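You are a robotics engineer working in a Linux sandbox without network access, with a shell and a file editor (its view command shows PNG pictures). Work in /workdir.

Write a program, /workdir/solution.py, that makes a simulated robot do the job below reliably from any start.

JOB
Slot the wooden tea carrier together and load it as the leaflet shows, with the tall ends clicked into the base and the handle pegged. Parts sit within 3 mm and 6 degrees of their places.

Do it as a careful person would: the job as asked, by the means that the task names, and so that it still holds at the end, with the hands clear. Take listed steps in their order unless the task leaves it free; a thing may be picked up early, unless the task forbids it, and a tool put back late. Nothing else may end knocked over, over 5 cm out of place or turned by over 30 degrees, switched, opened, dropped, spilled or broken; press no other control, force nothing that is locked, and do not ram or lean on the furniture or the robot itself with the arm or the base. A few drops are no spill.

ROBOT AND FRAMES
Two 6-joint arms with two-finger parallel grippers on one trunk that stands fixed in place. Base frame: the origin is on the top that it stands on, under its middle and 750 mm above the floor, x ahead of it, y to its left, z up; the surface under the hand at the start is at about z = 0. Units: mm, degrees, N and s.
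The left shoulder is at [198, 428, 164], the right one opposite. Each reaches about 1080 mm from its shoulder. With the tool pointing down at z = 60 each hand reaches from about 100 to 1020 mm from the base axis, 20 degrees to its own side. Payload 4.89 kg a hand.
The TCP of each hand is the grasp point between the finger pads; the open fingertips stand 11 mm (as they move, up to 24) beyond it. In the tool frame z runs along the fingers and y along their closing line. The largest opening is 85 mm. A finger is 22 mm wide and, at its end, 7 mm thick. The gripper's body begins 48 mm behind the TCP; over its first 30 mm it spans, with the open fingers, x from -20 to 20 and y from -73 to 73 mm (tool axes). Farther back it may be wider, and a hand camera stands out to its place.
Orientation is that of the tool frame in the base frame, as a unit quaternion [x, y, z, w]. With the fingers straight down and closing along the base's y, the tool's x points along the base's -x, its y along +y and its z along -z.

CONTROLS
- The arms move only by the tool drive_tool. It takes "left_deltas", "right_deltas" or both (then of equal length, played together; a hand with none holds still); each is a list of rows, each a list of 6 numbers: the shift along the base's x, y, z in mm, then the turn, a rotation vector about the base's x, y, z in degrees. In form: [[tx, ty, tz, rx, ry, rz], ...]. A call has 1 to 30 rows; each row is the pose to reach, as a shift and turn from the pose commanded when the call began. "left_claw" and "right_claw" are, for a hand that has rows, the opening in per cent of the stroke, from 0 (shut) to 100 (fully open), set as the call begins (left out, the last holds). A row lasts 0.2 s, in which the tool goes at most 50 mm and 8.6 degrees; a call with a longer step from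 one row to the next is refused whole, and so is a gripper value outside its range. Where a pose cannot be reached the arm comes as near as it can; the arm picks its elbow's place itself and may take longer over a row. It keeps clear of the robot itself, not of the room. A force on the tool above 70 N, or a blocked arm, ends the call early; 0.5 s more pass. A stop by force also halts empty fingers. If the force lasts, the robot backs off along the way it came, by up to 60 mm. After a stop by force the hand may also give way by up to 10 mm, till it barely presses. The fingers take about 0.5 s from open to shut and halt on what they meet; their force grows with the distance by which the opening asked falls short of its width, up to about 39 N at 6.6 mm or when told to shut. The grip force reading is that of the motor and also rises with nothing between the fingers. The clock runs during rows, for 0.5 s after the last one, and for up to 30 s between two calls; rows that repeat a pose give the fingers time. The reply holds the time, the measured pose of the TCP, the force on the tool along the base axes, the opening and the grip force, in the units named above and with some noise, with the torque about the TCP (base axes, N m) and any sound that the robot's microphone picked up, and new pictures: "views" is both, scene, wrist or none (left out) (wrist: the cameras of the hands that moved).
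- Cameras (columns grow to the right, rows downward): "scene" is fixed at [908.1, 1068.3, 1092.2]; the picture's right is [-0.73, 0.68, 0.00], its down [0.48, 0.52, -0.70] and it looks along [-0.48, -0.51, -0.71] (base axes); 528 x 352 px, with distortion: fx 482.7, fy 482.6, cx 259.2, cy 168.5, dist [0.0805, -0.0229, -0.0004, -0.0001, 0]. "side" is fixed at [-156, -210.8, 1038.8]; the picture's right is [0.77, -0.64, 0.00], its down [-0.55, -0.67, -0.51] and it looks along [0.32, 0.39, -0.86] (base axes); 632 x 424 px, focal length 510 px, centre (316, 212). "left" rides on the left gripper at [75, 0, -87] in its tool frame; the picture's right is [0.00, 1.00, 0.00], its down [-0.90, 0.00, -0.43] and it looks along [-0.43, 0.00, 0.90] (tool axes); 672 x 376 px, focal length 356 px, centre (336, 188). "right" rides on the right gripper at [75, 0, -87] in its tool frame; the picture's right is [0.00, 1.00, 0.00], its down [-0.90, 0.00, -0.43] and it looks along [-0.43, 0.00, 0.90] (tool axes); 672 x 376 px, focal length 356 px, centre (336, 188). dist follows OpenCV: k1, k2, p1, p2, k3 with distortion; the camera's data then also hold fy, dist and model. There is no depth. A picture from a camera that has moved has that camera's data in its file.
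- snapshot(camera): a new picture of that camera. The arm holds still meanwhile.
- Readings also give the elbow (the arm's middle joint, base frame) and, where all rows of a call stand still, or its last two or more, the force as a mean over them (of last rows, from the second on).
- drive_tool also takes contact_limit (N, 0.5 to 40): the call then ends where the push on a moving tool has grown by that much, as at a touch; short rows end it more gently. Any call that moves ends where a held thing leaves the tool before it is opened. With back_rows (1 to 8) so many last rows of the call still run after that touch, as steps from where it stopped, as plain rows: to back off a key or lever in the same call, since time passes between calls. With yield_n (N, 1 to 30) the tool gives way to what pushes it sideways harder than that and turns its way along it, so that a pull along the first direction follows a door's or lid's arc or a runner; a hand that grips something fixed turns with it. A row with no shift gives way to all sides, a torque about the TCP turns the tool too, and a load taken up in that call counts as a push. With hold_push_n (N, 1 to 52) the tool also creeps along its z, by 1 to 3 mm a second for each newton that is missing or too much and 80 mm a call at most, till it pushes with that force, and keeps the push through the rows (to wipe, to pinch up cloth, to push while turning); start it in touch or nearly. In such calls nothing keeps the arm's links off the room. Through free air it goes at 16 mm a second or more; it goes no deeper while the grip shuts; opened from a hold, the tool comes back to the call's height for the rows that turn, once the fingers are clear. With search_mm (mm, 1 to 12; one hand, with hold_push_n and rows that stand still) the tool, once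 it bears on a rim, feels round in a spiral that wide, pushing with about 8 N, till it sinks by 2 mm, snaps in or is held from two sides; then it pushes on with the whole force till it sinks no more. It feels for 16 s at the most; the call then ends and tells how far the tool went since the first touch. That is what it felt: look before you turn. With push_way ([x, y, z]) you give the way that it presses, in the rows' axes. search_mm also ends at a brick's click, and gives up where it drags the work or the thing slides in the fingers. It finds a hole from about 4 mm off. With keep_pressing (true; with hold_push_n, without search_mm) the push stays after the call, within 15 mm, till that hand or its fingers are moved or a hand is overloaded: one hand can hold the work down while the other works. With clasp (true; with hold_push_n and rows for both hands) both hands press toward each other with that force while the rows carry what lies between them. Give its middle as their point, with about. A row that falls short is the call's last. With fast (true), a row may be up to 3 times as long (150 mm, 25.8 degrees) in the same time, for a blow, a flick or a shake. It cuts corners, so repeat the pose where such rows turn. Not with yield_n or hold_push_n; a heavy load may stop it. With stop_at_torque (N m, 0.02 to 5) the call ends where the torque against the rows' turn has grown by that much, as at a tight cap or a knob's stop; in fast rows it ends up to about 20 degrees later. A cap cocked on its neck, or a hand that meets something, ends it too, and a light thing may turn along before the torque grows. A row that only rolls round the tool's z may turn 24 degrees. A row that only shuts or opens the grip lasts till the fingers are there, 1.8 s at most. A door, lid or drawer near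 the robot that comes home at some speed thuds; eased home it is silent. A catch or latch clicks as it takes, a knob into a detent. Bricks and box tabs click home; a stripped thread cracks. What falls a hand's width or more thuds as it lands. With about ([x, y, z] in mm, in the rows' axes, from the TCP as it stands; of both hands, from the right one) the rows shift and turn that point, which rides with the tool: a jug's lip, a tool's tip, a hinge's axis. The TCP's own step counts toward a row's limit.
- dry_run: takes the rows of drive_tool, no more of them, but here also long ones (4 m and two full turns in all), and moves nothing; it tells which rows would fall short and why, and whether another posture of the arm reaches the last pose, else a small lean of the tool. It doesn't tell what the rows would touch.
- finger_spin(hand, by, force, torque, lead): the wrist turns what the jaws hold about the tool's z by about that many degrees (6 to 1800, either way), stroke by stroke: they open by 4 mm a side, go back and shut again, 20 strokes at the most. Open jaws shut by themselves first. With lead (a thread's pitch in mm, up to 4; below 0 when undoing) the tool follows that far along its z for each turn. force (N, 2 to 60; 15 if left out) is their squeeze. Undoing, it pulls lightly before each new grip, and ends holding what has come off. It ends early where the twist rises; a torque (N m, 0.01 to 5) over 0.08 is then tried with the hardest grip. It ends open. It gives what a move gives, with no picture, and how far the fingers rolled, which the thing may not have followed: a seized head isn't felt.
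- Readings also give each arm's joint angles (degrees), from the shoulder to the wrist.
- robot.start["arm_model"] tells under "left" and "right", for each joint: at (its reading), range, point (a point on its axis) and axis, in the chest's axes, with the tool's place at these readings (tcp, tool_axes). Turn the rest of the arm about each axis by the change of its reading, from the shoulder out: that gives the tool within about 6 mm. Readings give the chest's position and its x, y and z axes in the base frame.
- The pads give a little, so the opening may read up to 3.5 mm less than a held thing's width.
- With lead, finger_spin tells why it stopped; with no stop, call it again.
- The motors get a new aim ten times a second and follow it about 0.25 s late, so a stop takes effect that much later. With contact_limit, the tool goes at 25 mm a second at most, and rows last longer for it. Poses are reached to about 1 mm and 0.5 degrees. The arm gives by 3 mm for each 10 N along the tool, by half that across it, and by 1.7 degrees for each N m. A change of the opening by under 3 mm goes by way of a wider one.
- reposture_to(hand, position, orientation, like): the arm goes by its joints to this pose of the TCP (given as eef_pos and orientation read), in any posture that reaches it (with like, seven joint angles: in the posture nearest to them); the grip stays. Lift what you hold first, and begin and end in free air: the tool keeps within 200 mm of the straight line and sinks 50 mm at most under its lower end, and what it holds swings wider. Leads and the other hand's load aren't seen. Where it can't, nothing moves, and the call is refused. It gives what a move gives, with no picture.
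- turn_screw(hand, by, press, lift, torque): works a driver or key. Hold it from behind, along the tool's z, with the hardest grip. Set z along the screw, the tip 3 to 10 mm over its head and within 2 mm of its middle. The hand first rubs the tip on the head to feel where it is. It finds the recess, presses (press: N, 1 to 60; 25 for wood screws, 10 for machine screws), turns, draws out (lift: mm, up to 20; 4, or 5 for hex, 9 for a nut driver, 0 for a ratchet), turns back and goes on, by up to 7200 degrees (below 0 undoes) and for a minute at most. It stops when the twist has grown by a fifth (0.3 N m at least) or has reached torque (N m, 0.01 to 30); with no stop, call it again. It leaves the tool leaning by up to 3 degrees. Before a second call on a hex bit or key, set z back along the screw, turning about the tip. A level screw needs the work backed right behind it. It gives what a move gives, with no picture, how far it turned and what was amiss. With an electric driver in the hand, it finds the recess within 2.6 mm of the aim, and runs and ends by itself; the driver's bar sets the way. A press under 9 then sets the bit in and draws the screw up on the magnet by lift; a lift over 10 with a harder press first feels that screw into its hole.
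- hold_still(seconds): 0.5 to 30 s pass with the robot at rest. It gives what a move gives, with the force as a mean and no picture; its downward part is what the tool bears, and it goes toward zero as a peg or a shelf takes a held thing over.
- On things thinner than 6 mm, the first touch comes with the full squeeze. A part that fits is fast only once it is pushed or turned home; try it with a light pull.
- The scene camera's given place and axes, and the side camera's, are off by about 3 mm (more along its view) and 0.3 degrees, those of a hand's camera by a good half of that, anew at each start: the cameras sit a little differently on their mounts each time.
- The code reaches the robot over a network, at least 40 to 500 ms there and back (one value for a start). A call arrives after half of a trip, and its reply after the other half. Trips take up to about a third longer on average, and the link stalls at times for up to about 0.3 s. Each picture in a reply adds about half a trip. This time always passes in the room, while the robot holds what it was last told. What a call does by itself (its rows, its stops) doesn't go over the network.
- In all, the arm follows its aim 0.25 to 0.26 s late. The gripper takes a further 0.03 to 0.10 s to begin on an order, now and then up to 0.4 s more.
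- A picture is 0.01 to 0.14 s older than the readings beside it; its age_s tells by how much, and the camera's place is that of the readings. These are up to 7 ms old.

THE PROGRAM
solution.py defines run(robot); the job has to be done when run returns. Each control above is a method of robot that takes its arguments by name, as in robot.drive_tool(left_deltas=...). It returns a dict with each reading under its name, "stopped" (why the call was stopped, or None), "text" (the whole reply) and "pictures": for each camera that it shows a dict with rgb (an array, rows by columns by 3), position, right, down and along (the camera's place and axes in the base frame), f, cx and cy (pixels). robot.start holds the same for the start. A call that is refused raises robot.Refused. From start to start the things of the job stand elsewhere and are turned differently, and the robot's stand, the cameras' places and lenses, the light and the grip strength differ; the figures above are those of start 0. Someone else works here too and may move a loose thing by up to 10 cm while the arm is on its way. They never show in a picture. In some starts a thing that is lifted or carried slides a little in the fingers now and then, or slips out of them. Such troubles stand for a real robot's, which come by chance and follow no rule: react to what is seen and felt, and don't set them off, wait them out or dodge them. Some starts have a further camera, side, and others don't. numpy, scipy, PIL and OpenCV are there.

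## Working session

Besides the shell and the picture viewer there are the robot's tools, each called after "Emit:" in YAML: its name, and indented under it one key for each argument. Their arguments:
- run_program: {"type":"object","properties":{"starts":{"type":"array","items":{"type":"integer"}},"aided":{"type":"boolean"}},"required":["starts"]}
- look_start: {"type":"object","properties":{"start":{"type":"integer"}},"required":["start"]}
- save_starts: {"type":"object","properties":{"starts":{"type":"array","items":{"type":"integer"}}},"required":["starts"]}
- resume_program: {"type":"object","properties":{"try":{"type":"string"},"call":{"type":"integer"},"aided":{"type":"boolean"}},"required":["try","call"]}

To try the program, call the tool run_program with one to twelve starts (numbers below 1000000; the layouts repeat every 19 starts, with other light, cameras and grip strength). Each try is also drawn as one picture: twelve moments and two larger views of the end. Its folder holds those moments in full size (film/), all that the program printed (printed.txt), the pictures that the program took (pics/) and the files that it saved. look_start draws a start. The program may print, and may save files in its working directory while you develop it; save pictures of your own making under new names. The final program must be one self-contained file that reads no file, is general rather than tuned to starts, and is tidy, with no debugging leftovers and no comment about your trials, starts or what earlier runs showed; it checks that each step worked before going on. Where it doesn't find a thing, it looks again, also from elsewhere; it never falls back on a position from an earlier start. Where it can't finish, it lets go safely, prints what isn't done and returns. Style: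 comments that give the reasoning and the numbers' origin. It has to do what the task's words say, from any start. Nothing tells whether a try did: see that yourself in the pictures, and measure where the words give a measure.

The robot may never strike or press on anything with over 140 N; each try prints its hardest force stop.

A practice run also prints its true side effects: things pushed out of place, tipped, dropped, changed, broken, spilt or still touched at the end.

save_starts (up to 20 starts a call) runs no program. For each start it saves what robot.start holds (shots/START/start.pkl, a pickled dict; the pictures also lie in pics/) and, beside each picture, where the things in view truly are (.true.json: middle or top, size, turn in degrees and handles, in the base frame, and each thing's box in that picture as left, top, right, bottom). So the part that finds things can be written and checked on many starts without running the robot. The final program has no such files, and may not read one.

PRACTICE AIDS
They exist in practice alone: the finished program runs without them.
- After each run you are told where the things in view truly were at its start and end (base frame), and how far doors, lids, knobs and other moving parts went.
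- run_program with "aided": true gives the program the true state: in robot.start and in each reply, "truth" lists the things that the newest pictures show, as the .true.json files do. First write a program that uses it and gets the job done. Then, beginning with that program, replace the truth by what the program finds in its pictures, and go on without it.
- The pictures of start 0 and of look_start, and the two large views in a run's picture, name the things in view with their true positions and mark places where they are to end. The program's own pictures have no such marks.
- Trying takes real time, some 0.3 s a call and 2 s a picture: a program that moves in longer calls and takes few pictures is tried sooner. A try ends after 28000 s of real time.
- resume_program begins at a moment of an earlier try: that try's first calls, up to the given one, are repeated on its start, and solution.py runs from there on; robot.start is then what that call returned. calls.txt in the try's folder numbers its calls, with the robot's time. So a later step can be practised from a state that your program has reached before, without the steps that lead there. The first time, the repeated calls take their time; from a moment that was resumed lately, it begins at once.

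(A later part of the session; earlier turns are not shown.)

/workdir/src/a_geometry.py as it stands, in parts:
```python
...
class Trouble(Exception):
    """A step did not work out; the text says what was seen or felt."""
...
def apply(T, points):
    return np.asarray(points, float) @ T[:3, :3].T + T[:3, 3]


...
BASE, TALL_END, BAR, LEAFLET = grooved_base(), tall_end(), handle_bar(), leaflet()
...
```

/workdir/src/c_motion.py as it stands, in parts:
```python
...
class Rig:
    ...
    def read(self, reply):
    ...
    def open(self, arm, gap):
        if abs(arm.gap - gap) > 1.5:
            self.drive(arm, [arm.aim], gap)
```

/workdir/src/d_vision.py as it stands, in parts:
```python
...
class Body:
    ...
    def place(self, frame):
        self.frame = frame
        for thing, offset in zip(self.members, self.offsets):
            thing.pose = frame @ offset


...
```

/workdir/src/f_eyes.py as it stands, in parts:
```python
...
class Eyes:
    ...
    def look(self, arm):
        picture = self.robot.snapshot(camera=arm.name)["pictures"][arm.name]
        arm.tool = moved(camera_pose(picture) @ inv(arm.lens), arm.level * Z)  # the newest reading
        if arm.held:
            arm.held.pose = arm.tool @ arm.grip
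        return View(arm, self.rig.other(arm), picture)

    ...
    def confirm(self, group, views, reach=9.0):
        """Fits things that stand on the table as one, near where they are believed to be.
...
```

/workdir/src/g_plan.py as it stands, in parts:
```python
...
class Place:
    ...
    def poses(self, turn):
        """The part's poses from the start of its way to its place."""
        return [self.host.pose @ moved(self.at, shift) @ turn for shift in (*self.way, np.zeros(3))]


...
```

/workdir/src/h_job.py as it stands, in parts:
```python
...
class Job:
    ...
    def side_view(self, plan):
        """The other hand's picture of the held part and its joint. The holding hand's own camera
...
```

```bash
cd /workdir && cat src/h_job.py dev/state.py dev/x4.py dev/vt.py dev/fake.py dev/p1.py blob.sh build.sh; ls runs
```

```text
# ---------------------------------------------------------------------------------------------
# The job
# ---------------------------------------------------------------------------------------------

CELL_X, CELL_Y = 76.0, 37.0  # the middles of the cells between the boards
BAR_LEVEL = GROOVE_FLOOR + WINDOW - 8  # the windows' sill
CARRIER_TOP = GROOVE_FLOOR + 134
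ORDER = [TALL_END] * 2 + [CROSS] * 2 + [CENTRE] + [RAIL] * 2 + [BAR] + [PEG] * 2 + [CUP] * 4 + [POT, CREAMER, LID]
CROCKERY = CUP, POT, CREAMER, LID
PUSH = {TALL_END: 16, CROSS: 8, CENTRE: 10, RAIL: 10, PEG: 12, LID: 3}  # the catch takes at 9 N


def places_for(shape, carrier):
    """The places of a kind of part, as the leaflet shows them. Each way starts where the part
    is still some 10 mm clear of everything, for it to be measured there."""
    base = carrier[0]

    def host(kind):
        return next(thing for thing in carrier if thing.shape is kind)

    def from_above(on, at, *heights):
        return Place(shape, on, at, [height * Z for height in heights])

    def past_bar(x, y, foot, height, yaw=0):
        """A 55 mm thing would graze the bar, so it keeps 4 mm further out till it is below."""
        under, out = BAR_LEVEL - 4 - foot - height, 4 * np.sign(y)
        return Place(shape, base, pose(x, y, foot, yaw),
                     [(0, out, CARRIER_TOP + 10 - foot), (0, out, under), (0, 0, under - 3)])

    far = 1 if base.pose[0, 1] > 0 else -1  # the side of the carrier away from the robot
    if shape in (TALL_END, CROSS):
        groove = END_GROOVE if shape is TALL_END else CROSS_GROOVE
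        return [from_above(base, pose(x, 0, GROOVE_FLOOR, 90), 24, 15) for x in (-groove, groove)]
    if shape is CENTRE:  # it has 2 mm of room at either end between the tall ends
        return [from_above(base, pose(0, 0, BASE_TOP), CARRIER_TOP + 12 - BASE_TOP, 46)]
    if shape is RAIL:
        return [from_above(base, pose(0, y, BASE_TOP), 56, 46) for y in (-RAIL_NOTCH, RAIL_NOTCH)]
    if shape is BAR:  # from either end
        return [Place(shape, base, pose(0, 0, BAR_LEVEL + 1), [(282 * end, 0, 0)]) for end in (-1, 1)]
    if shape is PEG:
        return [from_above(host(BAR), pose(x, 0, 14 - PEG_SHAFT), 36, 26) for x in (-PEG_HOLE, PEG_HOLE)]
    if shape is CUP:
        return [past_bar(x, y, BASE_TOP, 68) for x in (-CELL_X, CELL_X) for y in (-CELL_Y, CELL_Y)]
    if shape is POT:
        return [past_bar(0, far * CELL_Y, BASE_TOP, 58)]
    if shape is CREAMER:  # the spout points outward
        return [past_bar(0, -far * CELL_Y, BASE_TOP, 42, -90 * far)]
    return [past_bar(*apply(inv(base.pose), host(POT).pose[:3, 3])[:2], BASE_TOP + 58 - 4, 10)]


class Job:
    def __init__(self, rig):
        self.rig, self.eyes, self.robot = rig, Eyes(rig), rig.robot

    @property
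    def carrier(self):
        return next(thing for thing in self.rig.things if thing.shape is BASE).group

    def loose(self, shape):
        return [thing for thing in self.rig.things if thing.shape is shape and thing not in self.carrier]

    def free_places(self, shape):
        return [place for place in places_for(shape, self.carrier) if not any(
            thing.shape is shape and norm(thing.pose[:2, 3] - place.poses(HERE)[-1][:2, 3]) < 25
            for thing in self.carrier)]

    # --- taking ---

    def locate(self, arm, thing):
        """Looks at a loose thing from where the hand is. Returns whether it is still there."""
        views = [self.eyes.look(arm)]
        if not self.eyes.confirm(thing.group, views):
            return False
        if len(thing.group) > 1:  # a board has some play in its rack
            fit(views, [Body([thing], [0.3, 0.3, 0, 1, 0, 0.2])], self.rig.things)
        return True

    def take(self, plan):
        rig, arm, thing, grip = self.rig, plan.arm, plan.thing, plan.grip
        runs = plan.taking(rig.things)
        rig.open(arm, grip.come)
        rig.travel(arm, runs[0].poses[0], runs)
        if not self.locate(arm, thing):
            raise Trouble("moved")
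        tool = plan.taking(rig.things)[0].poses[-1]
        tips = apply(tool, (0, 0, fingertip(grip.come)))[2]
        above = apply(thing.pose, thing.shape.high * Z)[2] + 10 - tips
        rig.line(arm, moved(tool, max(arm.tool[2, 3] - tool[2, 3], above) * Z), moved(tool, above * Z))
        if not self.locate(arm, thing):
            raise Trouble("moved")
        down, up = plan.taking(rig.things)
        tool = down.poses[-1]
        rig.settle(arm, moved(tool, above * Z), within=0.8)
        if rig.feel(arm, moved(arm.aim, -above * Z), 5):
            raise Trouble("touched")
        rig.drive(arm, [arm.aim], 0)
        hold = inv(arm.tool) @ thing.pose
        print("hold off", untwist(hold @ plan.turn_in @ grip.tool), arm.gap)
        if not -4 < arm.gap - grip.width < 4:
            raise Trouble("gap")
        thing.group.remove(thing)
        thing.group = [thing]
        # The pads centre the thing and square it to themselves; the rest stays as it was seen.
        off = untwist(hold @ plan.turn_in @ grip.tool) * (1, 0, 1, 0, 1, 0)
        arm.held, arm.grip = thing, twist(off) @ inv(grip.tool)
        rig.line(arm, moved(arm.aim, 20 * Z), speed=12)
        rig.line(arm, up.poses[-1])

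    # --- placing ---

    def side_view(self, plan):
        """The other hand's picture of the held part and its joint. The holding hand's own camera
        lies in the plane in which a part can slide between the pads, and sees little of that."""
        arm, thing = plan.arm, plan.thing
        corners = itertools.product(*zip(thing.shape.low, thing.shape.high))
        points = np.vstack([apply(thing.pose, list(corners)), apply(plan.goal, thing.shape.middle)])
        if thing.shape is BAR:
            points[-1] = apply(plan.goal, thing.shape.middle) + 0.4 * (thing.middle - points[-1])
        across = np.degrees(np.arctan2(arm.tool[1, 1], arm.tool[0, 1]))
        distances = (200, 250, 320) if thing.shape is PEG else (280, 340, 400)
        return self.eyes.view_of([self.rig.other(arm)], points, distances, (35, 45, 55),
                                 (across, across + 180), [thing], plan.putting(arm.grip))

    def measure(self, plan, views):
        """Fits the carrier and the held part together to views of both."""
        things, arm, held, host = self.rig.things, plan.arm, plan.thing, plan.place.host
        carrier = Body([thing for thing in self.carrier if not thing.shape.round and thing.shape is not BAR],
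                       [4, 4, 1, 0.1, 0.1, 2])
        riders = [(thing, inv(carrier.frame) @ thing.pose) for thing in self.carrier if thing not in carrier.members]
        play = 1.5 if held.shape.round else 0.15
        part = Body([held], [3, play, 3, play, 3, play], arm.tool)
        fit(views, [carrier], things, self.rig.other(arm), (3, 2))
        find_in_hand(views, part, things)
        fit(views, [carrier, part], things, self.rig.other(arm))
        for thing, offset in riders:
            thing.pose = carrier.frame @ offset
        if host.shape is BAR:
            fit(views, [Body([host], [3, 1, 0.3, 0.1, 0.1, 0.3])], things)
        print("  carrier", pp(self.carrier[0].pose), round(carrier.share, 2), "part", untwist(inv(arm.tool) @ part.frame),
              round(part.share, 2), round(support(views, [held], things), 2))
        arm.grip = inv(arm.tool) @ held.pose

    def lower(self, plan):
        """Lowers the held part into its place by feel. Returns whether it got home."""
        rig, arm, shape = self.rig, plan.arm, plan.thing.shape
        *way, home = plan.putting(arm.grip)[0].poses[1:]
        foot, down = arm.grip[:3, 3], [0, 0, -1]

        def short():
            return plan.thing.pose[2, 3] - plan.goal[2, 3]

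        if shape in (CENTRE, *CROCKERY):
            rig.settle(arm, way[0], foot, 0.8)
        for tool in way[1:]:
            if rig.feel(arm, tool, 2.5):
                return False
        rig.settle(arm, way[-1], foot, 0.4 if shape in PUSH else 0.8)
        rig.heard.clear()
        touched = rig.feel(arm, moved(arm.aim, -(short() + 5) * Z), 5 if shape in PUSH else 3, 2)
        print("  touch", touched, pp(inv(plan.goal) @ plan.thing.pose), rig.heard)
        if shape in PUSH and short() > 2.5:
            rig.drive(arm, [arm.aim] * 2, hold_push_n=PUSH[shape], push_way=down, search_mm=3)
        elif shape in PUSH:
            rig.drive(arm, [arm.aim] * 5, hold_push_n=PUSH[shape], push_way=down)
        print("  pushed", pp(inv(plan.goal) @ plan.thing.pose), rig.heard)
        return short() < 3.5 and tilt_of(inv(plan.goal) @ plan.thing.pose) < 1.5

    def slide(self, plan):
        rig, arm = self.rig, plan.arm
        start, home = plan.putting(arm.grip)[0].poses[1:]
        rig.settle(arm, start, apply(arm.grip, (149, 0, 7)))
        for share in (0.25, 0.5, 0.75, 1):
            touched = rig.feel(arm, between(start, home, share), 6)
            print("  slid", touched, pp(inv(plan.goal) @ plan.thing.pose), arm.force)
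            if touched:
                return False
        return True

    def put(self, plan):
        rig, arm, thing = self.rig, plan.arm, plan.thing
        runs = plan.putting(arm.grip)
        rig.travel(arm, runs[0].poses[0], runs)
        if not self.eyes.confirm(self.carrier, [self.eyes.look(arm)]):
            raise Trouble("carrier moved")
        observer = None
        for attempt in range(4):
            rig.line(arm, plan.putting(arm.grip)[0].poses[1], speed=20)
            views = [self.eyes.look(arm)]
            if thing.shape not in CROCKERY:
                observer = self.eyes.look(observer.arm) if observer else self.side_view(plan)
                views += [observer] if observer else []
            self.measure(plan, views)
            for k, v in enumerate(views): shot(v, self.carrier + [thing], rig.things, f'm{self.robot.n}_{k}')
            if self.slide(plan) if thing.shape is BAR else self.lower(plan):
                break
        else:
            raise Trouble(f"the {thing.name} does not go into its place")
        rig.open(arm, plan.grip.go)
        arm.held, thing.group = None, self.carrier
        thing.group.append(thing)
        rig.line(arm, moved(arm.aim, 30 * Z), speed=10)
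        rig.line(arm, lifted(arm.aim, arm.gap))
        thing.pose = plan.goal
        views = [self.eyes.look(a) for a in [arm] + ([observer.arm] if observer else [])]
        self.check(thing, views, arm)
        print("  sits", pp(inv(plan.goal) @ thing.pose), round(support(views, [thing], rig.things), 2))
        for k, v in enumerate(views): shot(v, self.carrier, rig.things, f'c{self.robot.n}_{k}')

    def check(self, thing, views, arm):
        things = self.rig.things
        carrier = Body([t for t in self.carrier if t is not thing], [4, 4, 1, 0.1, 0.1, 2])
        part = Body([thing], [3, 3, 3, 3, 3, 3])
        fit(views, [carrier, part], things, self.rig.other(arm), (3, 2, 1, 0.5))


import pickle, time, base64, zlib
SHAPES = {s.name: s for s in (BASE, TALL_END, CROSS, CENTRE, RAIL, BAR, LEAFLET, END_RACK, RAIL_RACK, BAR_RACK, PEG, CUP, POT, CREAMER, LID)}
def pp(T): return np.r_[T[:3,3],Rotation.from_matrix(T[:3,:3]).as_euler('ZYX',degrees=True)].round(2)
np.set_printoptions(precision=2, suppress=True, linewidth=170)
class Counting:
    "counts the calls, so that a state can be saved under the number of the call"
    def __init__(s, robot, n=0): s.r, s.n, s.start, s.Refused, s.log = robot, n, robot.start, robot.Refused, False
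    def __getattr__(s, name):
        f = getattr(s.r, name)
        def call(**k):
            out = f(**k); s.n += 1; s.last = out
            if s.log and name != 'snapshot':
                a = 'left' if 'left_deltas' in k else 'right'
                print(f'   #{s.n}', {q: v for q, v in k.items() if 'deltas' not in q}, a[0], np.array(out[a + '_eef_pos']), 'F', np.array(out[a + '_force']), 'M', np.array(out[a + '_wrist_torque']), 'gap', out[a + '_finger_gap'], out['stopped'] or '', out.get('sound', ''))
            return out
        return call
def save_state(rig, tag=''):
    T = rig.things
    d = dict(things=[(t.name, t.pose, [T.index(g) for g in t.group]) for t in T],
             arms=[dict(aim=a.aim, eye=a.eye, level=a.level, lens=a.lens, grip=a.grip, held=T.index(a.held) if a.held else None) for a in rig.arms],
             pictures={k: {q: v for q, v in p.items() if q != 'rgb'} for k, p in rig.robot.start['pictures'].items()})
    pickle.dump(d, open(f'state_{rig.robot.n}.pkl', 'wb')); print(f'[state {rig.robot.n} {tag}]')
def load_state(robot, blob):
    d = pickle.loads(zlib.decompress(base64.b64decode(blob)))
    pics = {k: dict(p, rgb=np.zeros((376, 672, 3), np.uint8)) for k, p in d['pictures'].items()}
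    robot.start = dict(robot.start, pictures=pics)
    rig = Rig(robot)
    rig.things = [Thing(SHAPES[n], p) for n, p, g in d['things']]
    groups = {}
    for t, (n, p, g) in zip(rig.things, d['things']): t.group = groups.setdefault(tuple(g), [rig.things[i] for i in g])
    for a, e in zip(rig.arms, d['arms']):
        a.aim, a.eye, a.level, a.lens, a.grip = e['aim'], e['eye'], e['level'], e['lens'], e['grip']
        a.held = None if e['held'] is None else rig.things[e['held']]
    rig.read(robot.start)
    return rig
def shot(view, members, things, name, s=2):
    im = cv2.resize(view.rgb[:, :, ::-1], None, fx=s, fy=s, interpolation=cv2.INTER_CUBIC)
    P, _, _ = edges_in(view, list(members), things)
    for p in (view.project(P) + .5) * s - .5: cv2.circle(im, tuple(np.round(p * 8).astype(int)), 6, (0, 255, 0), -1, cv2.LINE_AA, 3)
    cv2.imwrite(name + '.jpg', im[::-1, ::-1])

def run(robot):
    robot = Counting(robot, CALL); rig = load_state(robot, BLOB); job = Job(rig)
    for shape in ORDER[len(job.carrier) - 1:STOP]:
        t = time.time()
        plan = choose(rig, job.loose(shape), job.free_places(shape))
        print(shape.name, plan.arm.name, round(plan.cost), pp(plan.grip.tool), 'planned in', round(time.time() - t))
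        job.take(plan); job.put(plan); save_state(rig, str(round(time.time() - t)))
import sys, glob, pickle, time
src=''.join(open(f).read() for f in sorted(glob.glob('/workdir/src/*.py')))
exec(src)
np.set_printoptions(precision=2, suppress=True, linewidth=170)
def load(f): return pickle.load(open(f,'rb'))
class FakeRobot:
    def __init__(s,n=0): s.start=load(f'/workdir/shots/{n}/start.pkl')
    class Refused(Exception): pass
def view_of(f, rig):
    d=load(f); rig.read(d['read']); p=d['pic']
    arm=min(rig.arms,key=lambda a:norm(a.tool[:3,3]-p['position']))
    arm.tool=moved(camera_pose(p)@inv(arm.lens),arm.level*Z)
    return View(arm,rig.other(arm),p)
SH={'grooved base':BASE,'tall end':TALL_END,'cross board':CROSS,'centre board':CENTRE,'side rail':RAIL,'handle bar':BAR,'locking peg':PEG,'flowered tea cup':CUP,'steel creamer':CREAMER,'blue sugar pot':POT,'blue pot lid':LID}
def draw(view, members, things=(), s=2, crop=None, gain=1.0):
    im=(255*(view.rgb[:,:,::-1]/255.)**(1/gain)).astype(np.uint8)
    im=cv2.resize(im,None,fx=s,fy=s,interpolation=cv2.INTER_CUBIC)
    P,T,E=edges_in(view,list(members),things)
    uv=(view.project(P)+.5)*s-.5
    for p in uv: cv2.circle(im,tuple(np.round(p*8).astype(int)),6,(0,255,0),-1,cv2.LINE_AA,3)
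    if crop is not None and len(uv):
        a=np.maximum(uv.min(0)-crop*s,0).astype(int); b=(uv.max(0)+crop*s).astype(int); im=im[a[1]:b[1],a[0]:b[0]]
    return np.ascontiguousarray(im[::-1,::-1])
def sheet(ims,name,width=1600):
    rows=[];row=[];w=0
    for i in ims:
        if row and w+i.shape[1]>width: rows.append(row);row=[];w=0
        row.append(i);w+=i.shape[1]+3
    rows.append(row)
    rows=[np.hstack([np.pad(i,((0,max(j.shape[0] for j in r)-i.shape[0]+3),(0,3),(0,0))) for i in r]) for r in rows]
    W=max(r.shape[1] for r in rows)
    cv2.imwrite(f'/workdir/v/{name}.png',np.vstack([np.pad(r,((0,0),(0,W-r.shape[1]),(0,0))) for r in rows]))
def pp(T): return np.r_[T[:3,3],Rotation.from_matrix(T[:3,:3]).as_euler('ZYX',degrees=True)]
exec(open('/workdir/dev/truth.py').read())
def pic_of(png):
    p=json.load(open(png[:-4]+'.json')); p=p.get('camera',p); p={k:np.array(v) if isinstance(v,list) else v for k,v in p.items()}
    p['rgb']=cv2.imread(png)[:,:,::-1].copy(); return p
def survey_of(n):
    d=sorted(glob.glob(f'/workdir/runs/007_start{n}')+glob.glob(f'/workdir/runs/010_start{n}'))[-1]
    rb=FakeRobot(n); rig=Rig(rb); views=[]
    for a in rig.arms: a.tool=moved(a.tool,(420-a.tool[2,3])*Z); a.q=a.solve(a.tool)[0]
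    for f in sorted(glob.glob(d+'/pics/*.png')):
        if '/000_' in f: continue
        arm=[a for a in rig.arms if a.name in f.split('/')[-1]][0]
        p=dict(rb.start['pictures'][arm.name]); p.update(pic_of(f))
        arm.tool=camera_pose(p)@inv(arm.lens); arm.q=arm.solve(arm.tool)[0]
        views.append(View(arm,rig.other(arm),p))
    return rig,views
def layout(n):
    "the things of a layout, from the survey's finds"
    KN={k.shape.name:k for k in KITS}; things=[]
    for name,T in load(f'/workdir/shots/{n}/found.pkl'):
        if name=='creamer': T=[t for t in kit_from_truth(truth_of(n)) if t.shape is CREAMER][0].pose
        things+=[Thing(LEAFLET,T)] if name=='leaflet' else KN[name].at(T)
    return things
class KinRobot:
    "kinematic stand-in: rows are reached exactly; pictures are blank"
    class Refused(Exception): pass
    def __init__(s,n):
        s.start=load(f'/workdir/shots/{n}/start.pkl'); s.rig=Rig(s); s.state=dict(s.start); s.calls=0; s.rows=0; s.pics=0
    def drive_tool(s,**k):
        s.calls+=1
        for a in s.rig.arms:
            rows=k.get(a.name+'_deltas')
            if rows:
                R=np.array([[0]*6]+rows); d=np.array([delta(twist(p),twist(q)) for p,q in zip(R,R[1:])])
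                assert len(rows)<=30 and norm(d[:,:3]).max()<=50 and norm(d[:,3:]).max()<=8.6,(len(rows),norm(d[:,:3]).max(),norm(d[:,3:]).max())
                s.rows+=len(rows)
                T=twist(np.array(rows[-1])); T[:3,:3]=T[:3,:3]@a.aim[:3,:3]; T[:3,3]+=a.aim[:3,3]; a.aim=T
                q=a.solve(T)[0]; assert not np.isnan(q[0]),T
                s.state[a.name+'_eef_pos']=T[:3,3].tolist(); s.state[a.name+'_orientation']=Rotation.from_matrix(T[:3,:3]).as_quat(); s.state[a.name+'_joint angles']=np.insert(q,2,0)
                if a.name+'_claw' in k: s.state[a.name+'_finger_gap']=k[a.name+'_claw']*.85
        return dict(s.state,stopped=None,text='')
    def snapshot(s,camera):
        s.pics+=1
        a=[a for a in s.rig.arms if a.name==camera][0]; C=a.aim@a.lens
        return dict(pictures={camera:dict(s.start['pictures'][camera],right=C[:3,0],down=C[:3,1],along=C[:3,2],position=C[:3,3])})
import warnings; warnings.simplefilter('ignore')
exec(open('/workdir/dev/vt.py').read())
for n in map(int,sys.argv[1:]):
    rig=Rig(FakeRobot(n)); rig.things=layout(n)
    for a in rig.arms: a.tool=moved(a.tool,(420-a.tool[2,3])*Z); a.q=a.solve(a.tool)[0]
    base=next(t for t in rig.things if t.shape is BASE); carrier=base.group; out=[]; t0=time.time()
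    for sh in ORDER:
        t=time.time()
        loose=[u for u in rig.things if u.shape is sh and u not in carrier]
        places=[p for p in places_for(sh,carrier) if not any(u.shape is sh and norm(u.middle-apply(p.host.pose@p.at,sh.middle))<20 for u in carrier)]
        p=choose(rig,loose,places)
        if p is None:
            ok_in=any(rig.room_for(a,Plan(a,u,g,None,tn).taking(rig.things),rig.post(rig.other(a)))>=0 for a in rig.arms for u in loose for g in grips_for(sh) for tn in same_looking(sh))
            ok_out=any(rig.room_for(a,Plan(a,loose[0],g,pl,None,tn).putting(),rig.post(rig.other(a)))>=0 for a in rig.arms for pl in places for g in grips_for(sh) for tn in same_looking(sh))
            out.append(f'{sh.name.upper()}:NONE(in {ok_in:d} out {ok_out:d})'); u=loose[0]; u.pose=places[0].poses(np.eye(4))[-1]
        else:
            u=p.thing; u.pose=p.place.poses(p.turn_out)[-1]; out.append(f'{sh.name[:4]}:{p.arm.name[0]}{p.cost:.0f}')
        if len(u.group)>1: u.group.remove(u)
        carrier.append(u); u.group=carrier
    print(n,pp(base.pose)[[0,1,3]].round(),f'{time.time()-t0:.0f}s',' '.join(out),flush=True)
#!/bin/bash
# usage: blob.sh runs/NNN_startK CALL  -> dev/blob.py
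python3 -c "
import base64,zlib,sys
print('\nBLOB=%r\nCALL=%s\n'%(base64.b64encode(zlib.compress(open('$1/state_$2.pkl','rb').read())).decode(),$2))" > /workdir/dev/blob.py
#!/bin/bash
# usage: build.sh [dev files...]
cd /workdir && cat src/*.py "$@" > solution.py && python3 -m py_compile solution.py && wc -l solution.py
002_start0
003_start0
004_start0
005_start0
006_start4
007_start0
007_start1
007_start2
007_start3
007_start4
007_start5
007_start6
007_start7
007_start8
007_start9
008_start8
009_start4
010_start0
010_start10
010_start11
010_start12
010_start13
010_start14
010_start15
010_start16
010_start17
010_start18
010_start7
010_start8
011_start0
012_start0
013_start0
014_start0
015_start0
016_start0
017_start0
```

```bash
cd /workdir && ls v | head -100; ls runs/017_start0 runs/017_start0/pics 2>/dev/null | head -30; tail -5 runs/017_start0/calls.txt; cat dev/truth.py; cat dev/blob.py | cut -c1-100
```

```text
a.png
b.png
scene0.png
scene12.png
scene18.png
scene6.png
sv.png
runs/017_start0:
c203_0.jpg
c203_1.jpg
c229_0.jpg
c229_1.jpg
c259_0.jpg
c259_1.jpg
calls.txt
film
film.png
m183_0.jpg
m183_1.jpg
m190_0.jpg
m190_1.jpg
m220_0.jpg
m220_1.jpg
m248_0.jpg
m248_1.jpg
pics
printed.txt
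solution.py
state_203.pkl
state_229.pkl
state_259.pkl

runs/017_start0/pics:
191_right.json
191_right.png
195_right.json
195_right.png
273 529.6 s drive_tool
274 532.1 s drive_tool
275 536.7 s drive_tool
276 540.9 s drive_tool
277 541.2 s snapshot
import json, glob
SH={'grooved base':BASE,'tall end board':TALL_END,'cross board':CROSS,'centre board':CENTRE,'side rail':RAIL,'handle bar':BAR,'locking peg':PEG,'flowered tea cup':CUP,'steel creamer':CREAMER,'blue sugar pot':POT,'blue pot lid':LID}
def from_truth(t):
    sh=SH[t['name']]; yaw=t['yaw']+(90 if sh in (CROSS,TALL_END) else -90 if sh is CREAMER else 0)
    if sh is PEG and t['tilt']>45: return Thing(sh,pose(*t['centre'],yaw,90)@pose(0,0,-25))
    return Thing(sh,pose(*t['centre'][:2],t['foot_top_z'][0],yaw))
def kit_from_truth(truth):
    th=[from_truth(t) for t in truth if t['name'] in SH]
    def group(*m):
        m=list(m)
        for t in m: t.group=m
    cr=[t for t in th if t.shape is CROSS]; mid=cr[0].pose.copy(); mid[:3,3]=(cr[0].pose[:3,3]+cr[1].pose[:3,3])/2
    th=[t for t in th if t.shape is not TALL_END]; th+=[Thing(TALL_END,mid@pose(0,y,0)) for y in (-60,60)]
    th.append(Thing(END_RACK,mid@pose(0,0,-5))); group(th[-1],*[t for t in th if t.shape in (CROSS,TALL_END)])
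    rl=[t for t in th if t.shape is RAIL]; c=[t for t in th if t.shape is CENTRE][0]
    rl.sort(key=lambda t:norm(t.pose[:3,3]-c.pose[:3,3]))
    th.append(Thing(RAIL_RACK,rl[0].pose@pose(0,0,-5))); group(th[-1],c,*rl)
    b=[t for t in th if t.shape is BAR][0]
    th.append(Thing(BAR_RACK,b.pose@pose(0,0,-24)@pose(0,-18*np.sign(b.pose[1,1]),0))); group(th[-1],b)
    return th
def truth_of(n):
    out={}
    for f in glob.glob(f'/workdir/shots/{n}/pics/*.true.json'):
        for t in json.load(open(f))['things']: out[(t['name'],tuple(t['centre']))]=t
    return list(out.values())

BLOB='eJydWHs8lNkbH5dxL/dV0kXZpS3qV2jbmPNG0qZsRAgxZsbMaGZM78y4JaZEqamkKYWt7SYVurApmffo3taii0VprURJym
CALL=158

STOP=10
```

View /workdir/start0/pics/000_scene.png

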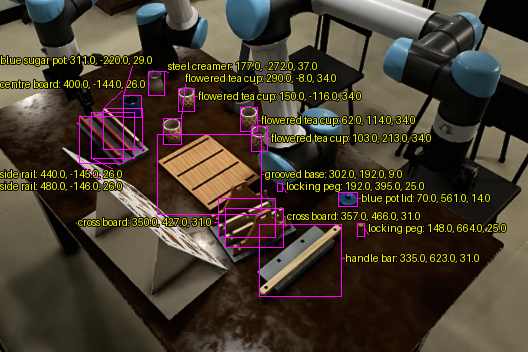

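```bash
cd /workdir && python3 - <<'E'
s=open('src/h_job.py').read()
s=s.replace('''        if thing.shape is BAR:
            points[-1] = apply(plan.goal, thing.shape.middle) + 0.4 * (thing.middle - points[-1])
''','''        if thing.shape is BAR:  # its leading half and the carrier's near half
            start = plan.place.poses(plan.turn_out)[0]
            points = apply(start, [(x, y, z) for x in (0, 260) for y in (-40, 40) for z in (-60, 20)])
''')
s=s.replace('''        if not self.eyes.confirm(self.carrier, [self.eyes.look(arm)]):
            raise Trouble("carrier moved")
        observer = None
''','''        observer = self.side_view(plan) if thing.shape is BAR else None
        if not self.eyes.confirm(self.carrier, [observer or self.eyes.look(arm)]):
            raise Trouble("carrier moved")
''')
open('src/h_job.py','w').write(s)
E
./blob.sh runs/017_start0 259; echo "STOP=17" >> dev/blob.py; ./build.sh dev/state.py dev/blob.py dev/x4.py
```

```text
1989 solution.py
```

Emit:
resume_program:
  try: "017_start0"
  call: 259
  aided: true

```text
start 0: the program crashed; ended at 776 s after 120 calls; force stops 0; side effects: carrier peg is still touched; picture: runs/018_start0/film.png
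truly, at the start (base frame, mm): grooved base middle [302.0, 192.0, 9.0], turned -91.0 degrees; cross board middle [357.0, 466.0, 31.0], turned -101.0 degrees; cross board middle [350.0, 427.0, 31.0], turned -101.0 degrees; centre board middle [400.0, -144.0, 26.0], turned -91.0 degrees; side rail middle [440.0, -145.0, 26.0], turned -91.0 degrees; side rail middle [480.0, -146.0, 26.0], turned -91.0 degrees; handle bar middle [335.0, 623.0, 31.0], turned 0.0 degrees; locking peg middle [192.0, 395.0, 25.0], turned 162.0 degrees; locking peg middle [148.0, 664.0, 25.0], turned -89.0 degrees; flowered tea cup middle [62.0, 114.0, 34.0], turned 114.0 degrees; flowered tea cup middle [150.0, -116.0, 34.0], turned 163.0 degrees; flowered tea cup middle [103.0, 213.0, 34.0], turned 177.0 degrees; flowered tea cup middle [290.0, -8.0, 34.0], turned 3.0 degrees; steel creamer middle [177.0, -272.0, 37.0], turned -113.0 degrees; blue sugar pot middle [311.0, -220.0, 29.0], turned 146.0 degrees; blue pot lid middle [70.0, 561.0, 14.0], turned -144.0 degrees
truly, at the end (base frame, mm): grooved base middle [300.0, 193.0, 9.0], turned -91.0 degrees; cross board middle [301.0, 231.0, 34.0], turned -91.0 degrees; cross board middle [299.0, 155.0, 34.0], turned -91.0 degrees; centre board middle [300.0, 193.0, 39.0], turned -91.0 degrees; side rail middle [227.0, 194.0, 39.0], turned -91.0 degrees; side rail middle [374.0, 191.0, 39.0], turned -91.0 degrees; handle bar middle [301.0, 199.0, 122.0], turned -91.0 degrees; locking peg middle [301.0, 311.0, 167.0], turned 81.0 degrees; locking peg middle [282.0, -3.0, 30.0], turned 154.0 degrees; flowered tea cup middle [62.0, 114.0, 34.0], turned 114.0 degrees; flowered tea cup middle [150.0, -116.0, 34.0], turned 163.0 degrees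; flowered tea cup middle [103.0, 213.0, 34.0], turned 177.0 degrees; flowered tea cup middle [290.0, -8.0, 34.0], turned 3.0 degrees; steel creamer middle [177.0, -272.0, 37.0], turned -113.0 degrees; blue sugar pot middle [311.0, -220.0, 29.0], turned 146.0 degrees; blue pot lid middle [70.0, 561.0, 14.0], turned -144.0 degrees
   22.  180.    0.  180.] planned in 1
hold off [-0.57 -1.12 -0.18 -0.11 -0.11  0.06] 18.1
  carrier [298.6  192.77  -0.06  89.35   0.01  -0.39] 0.96 part [-1.99  0.47  0.72 -0.16  3.44 -0.18] 0.94 0.67
  slid False [-211.47   -0.54   -0.59   -0.49    0.07   -0.07] [0.6 0.4 0.1]
  slid False [-141.05   -1.35   -0.47   -0.41    0.06   -0.08] [ 0.5 -0.2 -0.1]
  slid False [-70.66  -1.31  -0.27  -0.49  -0.18   0.01] [ 1.7 -0.2 -0.2]
  slid False [ 0.22 -0.57 -0.24 -0.25 -0.1  -0.08] [0.  0.5 0.1]
  sits [-0.64 -0.88 -0.58  0.05  0.16 -1.08] 0.71
[state 293 60]
peg left 16 [ -3.   0.  54. 180.   0. 180.] planned in 3
hold off [ 1.36  0.05 -0.49  0.   -0.   -0.09] 14.8
  carrier [300.59 193.82   0.47  88.72  -0.21  -0.22] 0.95 part [-5.16  0.09  4.7  -0.43 -1.7  -0.01] 0.66 0.36
  touch True [ 1.04  0.01 16.66 -0.12 -0.19 -0.06] []
  pushed [ 3.25 -0.43 16.14 -0.12 -0.19 -0.06] []
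  carrier [300.68 193.53   0.15  88.73  -0.24  -0.22] 0.95 part [-3.66  0.67  3.98 -0.78 -2.31 -0.12] 0.52 0.3
  touch True [-0.01  0.69 12.55  0.04 -0.19 -0.12] []
  pushed [ -3.85  -2.5  -10.08  -0.46   0.7    0.1 ] []
  sits [ 2.34 -0.68 -5.38 -0.05  2.64  0.24] 0.13
[state 331 66]
peg right 20 [  3.   0.  54. 180.  15. 180.] planned in 3
hold off [1.01 1.23 0.78 0.03 0.07 0.16] 14.9
  carrier [301.27 192.37  -0.35  88.91  -0.12  -0.13] 0.9 part [-1.67  0.05  4.1   0.7   4.97 -0.21] 0.62 0.28
  touch True [ 0.23  0.03 20.33 -0.13 -0.1   0.02] []
  pushed [-0.07  2.72 19.69 -0.87  0.25 -0.02] []
  carrier [301.32 192.59  -0.42  88.94  -0.11  -0.1 ] 0.89 part [-2.9  -0.3   1.76 -0.24  0.72  0.09] 0.53 0.22
  touch True [-0.46 -0.28 19.39 -0.29 -0.03 -0.34] []
  pushed [-0.26  3.23 19.15 -0.23  0.22 -0.43] []
  carrier [301.67 192.74  -0.13  88.98  -0.1   -0.05] 0.88 part [-4.97 -0.48  4.4  -0.53  3.55  0.24] 0.41 0.2
  carrier [301.62 192.65  -0.07  88.99  -0.11  -0.03] 0.88 part [-1.81  0.22  3.04  0.15  3.9  -0.12] 0.37 0.18
Traceback (most recent call last):
  File "solution.py", line 1989, in run
    job.take(plan); job.put(plan); save_state(rig, str(round(time.time() - t)))
                    ~~~~~~~^^^^^^
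  File "solution.py", line 1918, in put
    raise Trouble(f"the {thing.name} does not go into its place")
<run_path>.Trouble: the peg does not go into its place
```

View /workdir/runs/018_start0/film.png

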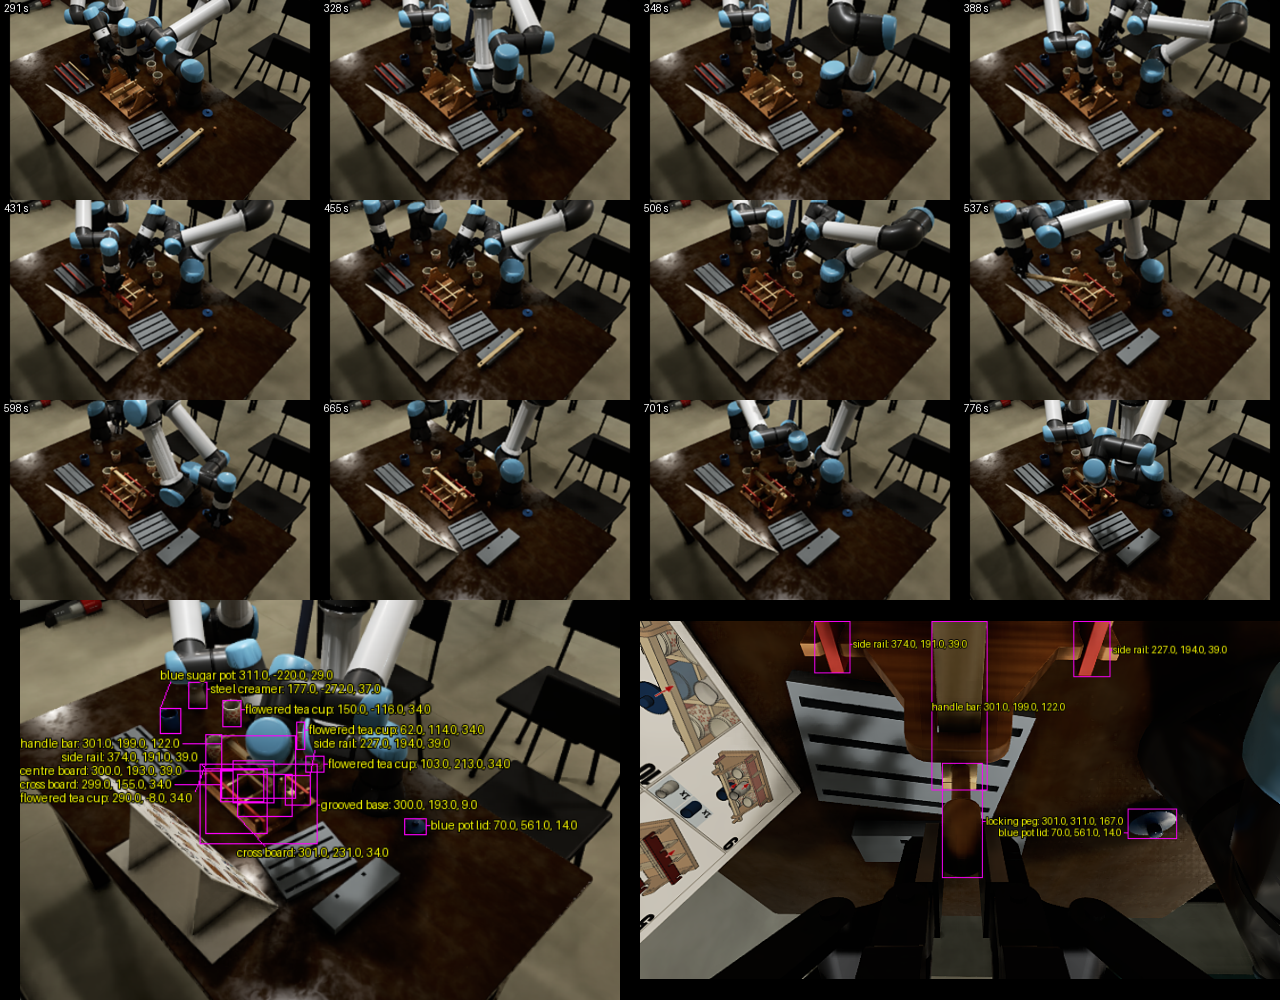

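```bash
cd /workdir; ls runs/018_start0; cat dev/sheet.py
```

```text
c293_0.jpg
c293_1.jpg
c331_0.jpg
c331_1.jpg
calls.txt
film
film.png
m281_0.jpg
m281_1.jpg
m311_0.jpg
m311_1.jpg
m320_0.jpg
m320_1.jpg
m356_0.jpg
m356_1.jpg
m365_0.jpg
m365_1.jpg
m374_0.jpg
m374_1.jpg
m378_0.jpg
m378_1.jpg
pics
printed.txt
solution.py
state_293.pkl
state_331.pkl
import sys,cv2,numpy as np
# usage: sheet.py scale cols files...
s,c=float(sys.argv[1]),int(sys.argv[2]); ims=[cv2.imread(f) for f in sys.argv[3:]]
ims=[cv2.resize(i,None,fx=s,fy=s,interpolation=cv2.INTER_AREA) for i in ims]
for i,f in zip(ims,sys.argv[3:]): cv2.putText(i,f.split('/')[-1],(4,16),0,.5,(0,255,255))
H,W=max(i.shape[0] for i in ims),max(i.shape[1] for i in ims)
ims=[np.pad(i,((0,H-i.shape[0]+2),(0,W-i.shape[1]+2),(0,0))) for i in ims]
while len(ims)%c: ims.append(0*ims[0])
cv2.imwrite('/workdir/v/sv.png',np.vstack([np.hstack(ims[k:k+c]) for k in range(0,len(ims),c)]))
```

```bash
cd /workdir/runs/018_start0 && python3 ../../dev/sheet.py 0.6 2 m311_0.jpg m311_1.jpg m320_0.jpg m320_1.jpg c331_0.jpg c331_1.jpg
```

```text
(no output)
```

View /workdir/v/sv.png

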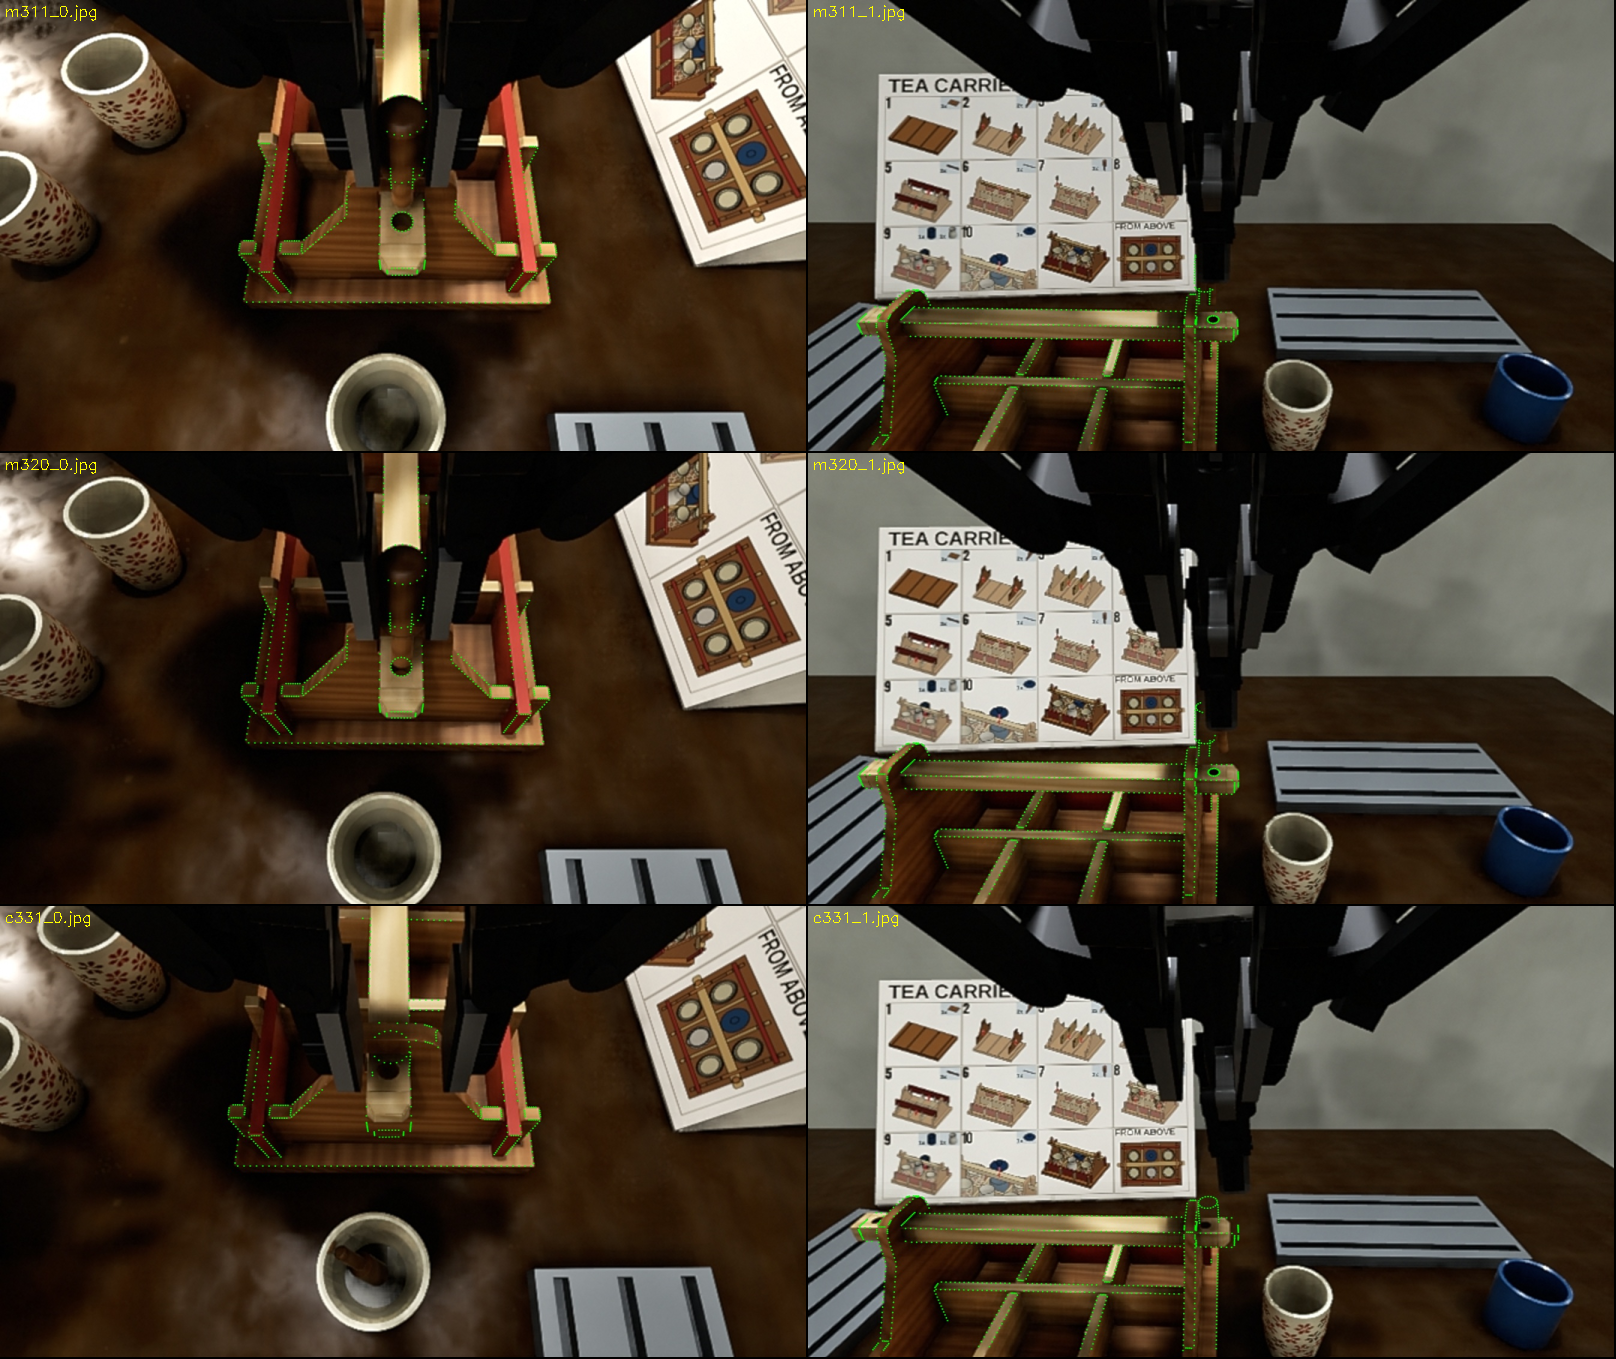

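```bash
cd /workdir/runs/018_start0 && ls pics | grep png | tr '\n' ' '; cat > /tmp/crop.py <<'E'
import sys,cv2,numpy as np
# crop.py gain scale cols  file:x0,y0,x1,y1 ...   (coordinates in the picture turned by 180)
g,s,c=float(sys.argv[1]),float(sys.argv[2]),int(sys.argv[3]); ims=[]
for a in sys.argv[4:]:
    f,b=a.split(':'); im=cv2.imread(f)[::-1,::-1]; x0,y0,x1,y1=map(int,b.split(',')); im=im[y0:y1,x0:x1]
    im=(255*(im/255.)**(1/g)).astype(np.uint8); im=cv2.resize(im,None,fx=s,fy=s,interpolation=cv2.INTER_CUBIC); cv2.putText(im,f.split('/')[-1],(4,16),0,.5,(0,255,255)); ims.append(im)
H,W=max(i.shape[0] for i in ims),max(i.shape[1] for i in ims)
ims=[np.pad(i,((0,H-i.shape[0]+2),(0,W-i.shape[1]+2),(0,0))) for i in ims]
while len(ims)%c: ims.append(0*ims[0])
cv2.imwrite('/workdir/v/sv.png',np.vstack([np.hstack(ims[k:k+c]) for k in range(0,len(ims),c)]))
E
cp /tmp/crop.py /workdir/dev/crop.py; grep -n snapshot calls.txt | tail -32 | tr '\n' ' '
```

```text
303_left.png 309_left.png 311_left.png 324_right.png 326_left.png 327_right.png 339_left.png 340_right.png 343_left.png 345_left.png 355_left.png 357_left.png 359_right.png 367_left.png 368_right.png 379_left.png 380_right.png 392_right.png 394_right.png 403_right.png 405_right.png 407_left.png 416_right.png 417_left.png 425_right.png 426_left.png 429_right.png 430_left.png 244:244 477.0 s snapshot 246:246 479.8 s snapshot 248:248 484.3 s snapshot 258:258 503.8 s snapshot 259:259 504.2 s snapshot 264:264 516.2 s snapshot 266:266 518.6 s snapshot 278:278 546.3 s snapshot 280:280 548.7 s snapshot 281:281 549.2 s snapshot 292:292 575.9 s snapshot 293:293 576.4 s snapshot 296:296 586.6 s snapshot 298:298 589.1 s snapshot 307:307 605.3 s snapshot 309:309 607.2 s snapshot 311:311 610.7 s snapshot 319:319 627.6 s snapshot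 320:320 628.1 s snapshot 330:330 653.0 s snapshot 331:331 653.5 s snapshot 341:341 701.1 s snapshot 343:343 703.7 s snapshot 352:352 718.1 s snapshot 354:354 720.1 s snapshot 356:356 726.7 s snapshot 364:364 754.0 s snapshot 365:365 754.5 s snapshot 373:373 769.3 s snapshot 374:374 769.8 s snapshot 377:377 773.4 s snapshot 378:378 773.9 s snapshot 
```

```bash
cd /workdir/runs/018_start0/pics && python3 ../../../dev/crop.py 1.8 3.5 4 357_left.png:285,60,395,230 359_right.png:280,170,400,310 405_right.png:285,60,395,230 407_left.png:280,150,400,310 345_left.png:285,60,395,230 394_right.png:285,60,395,230 367_left.png:285,60,395,230 368_right.png:280,170,400,310
```

```text
(no output)
```

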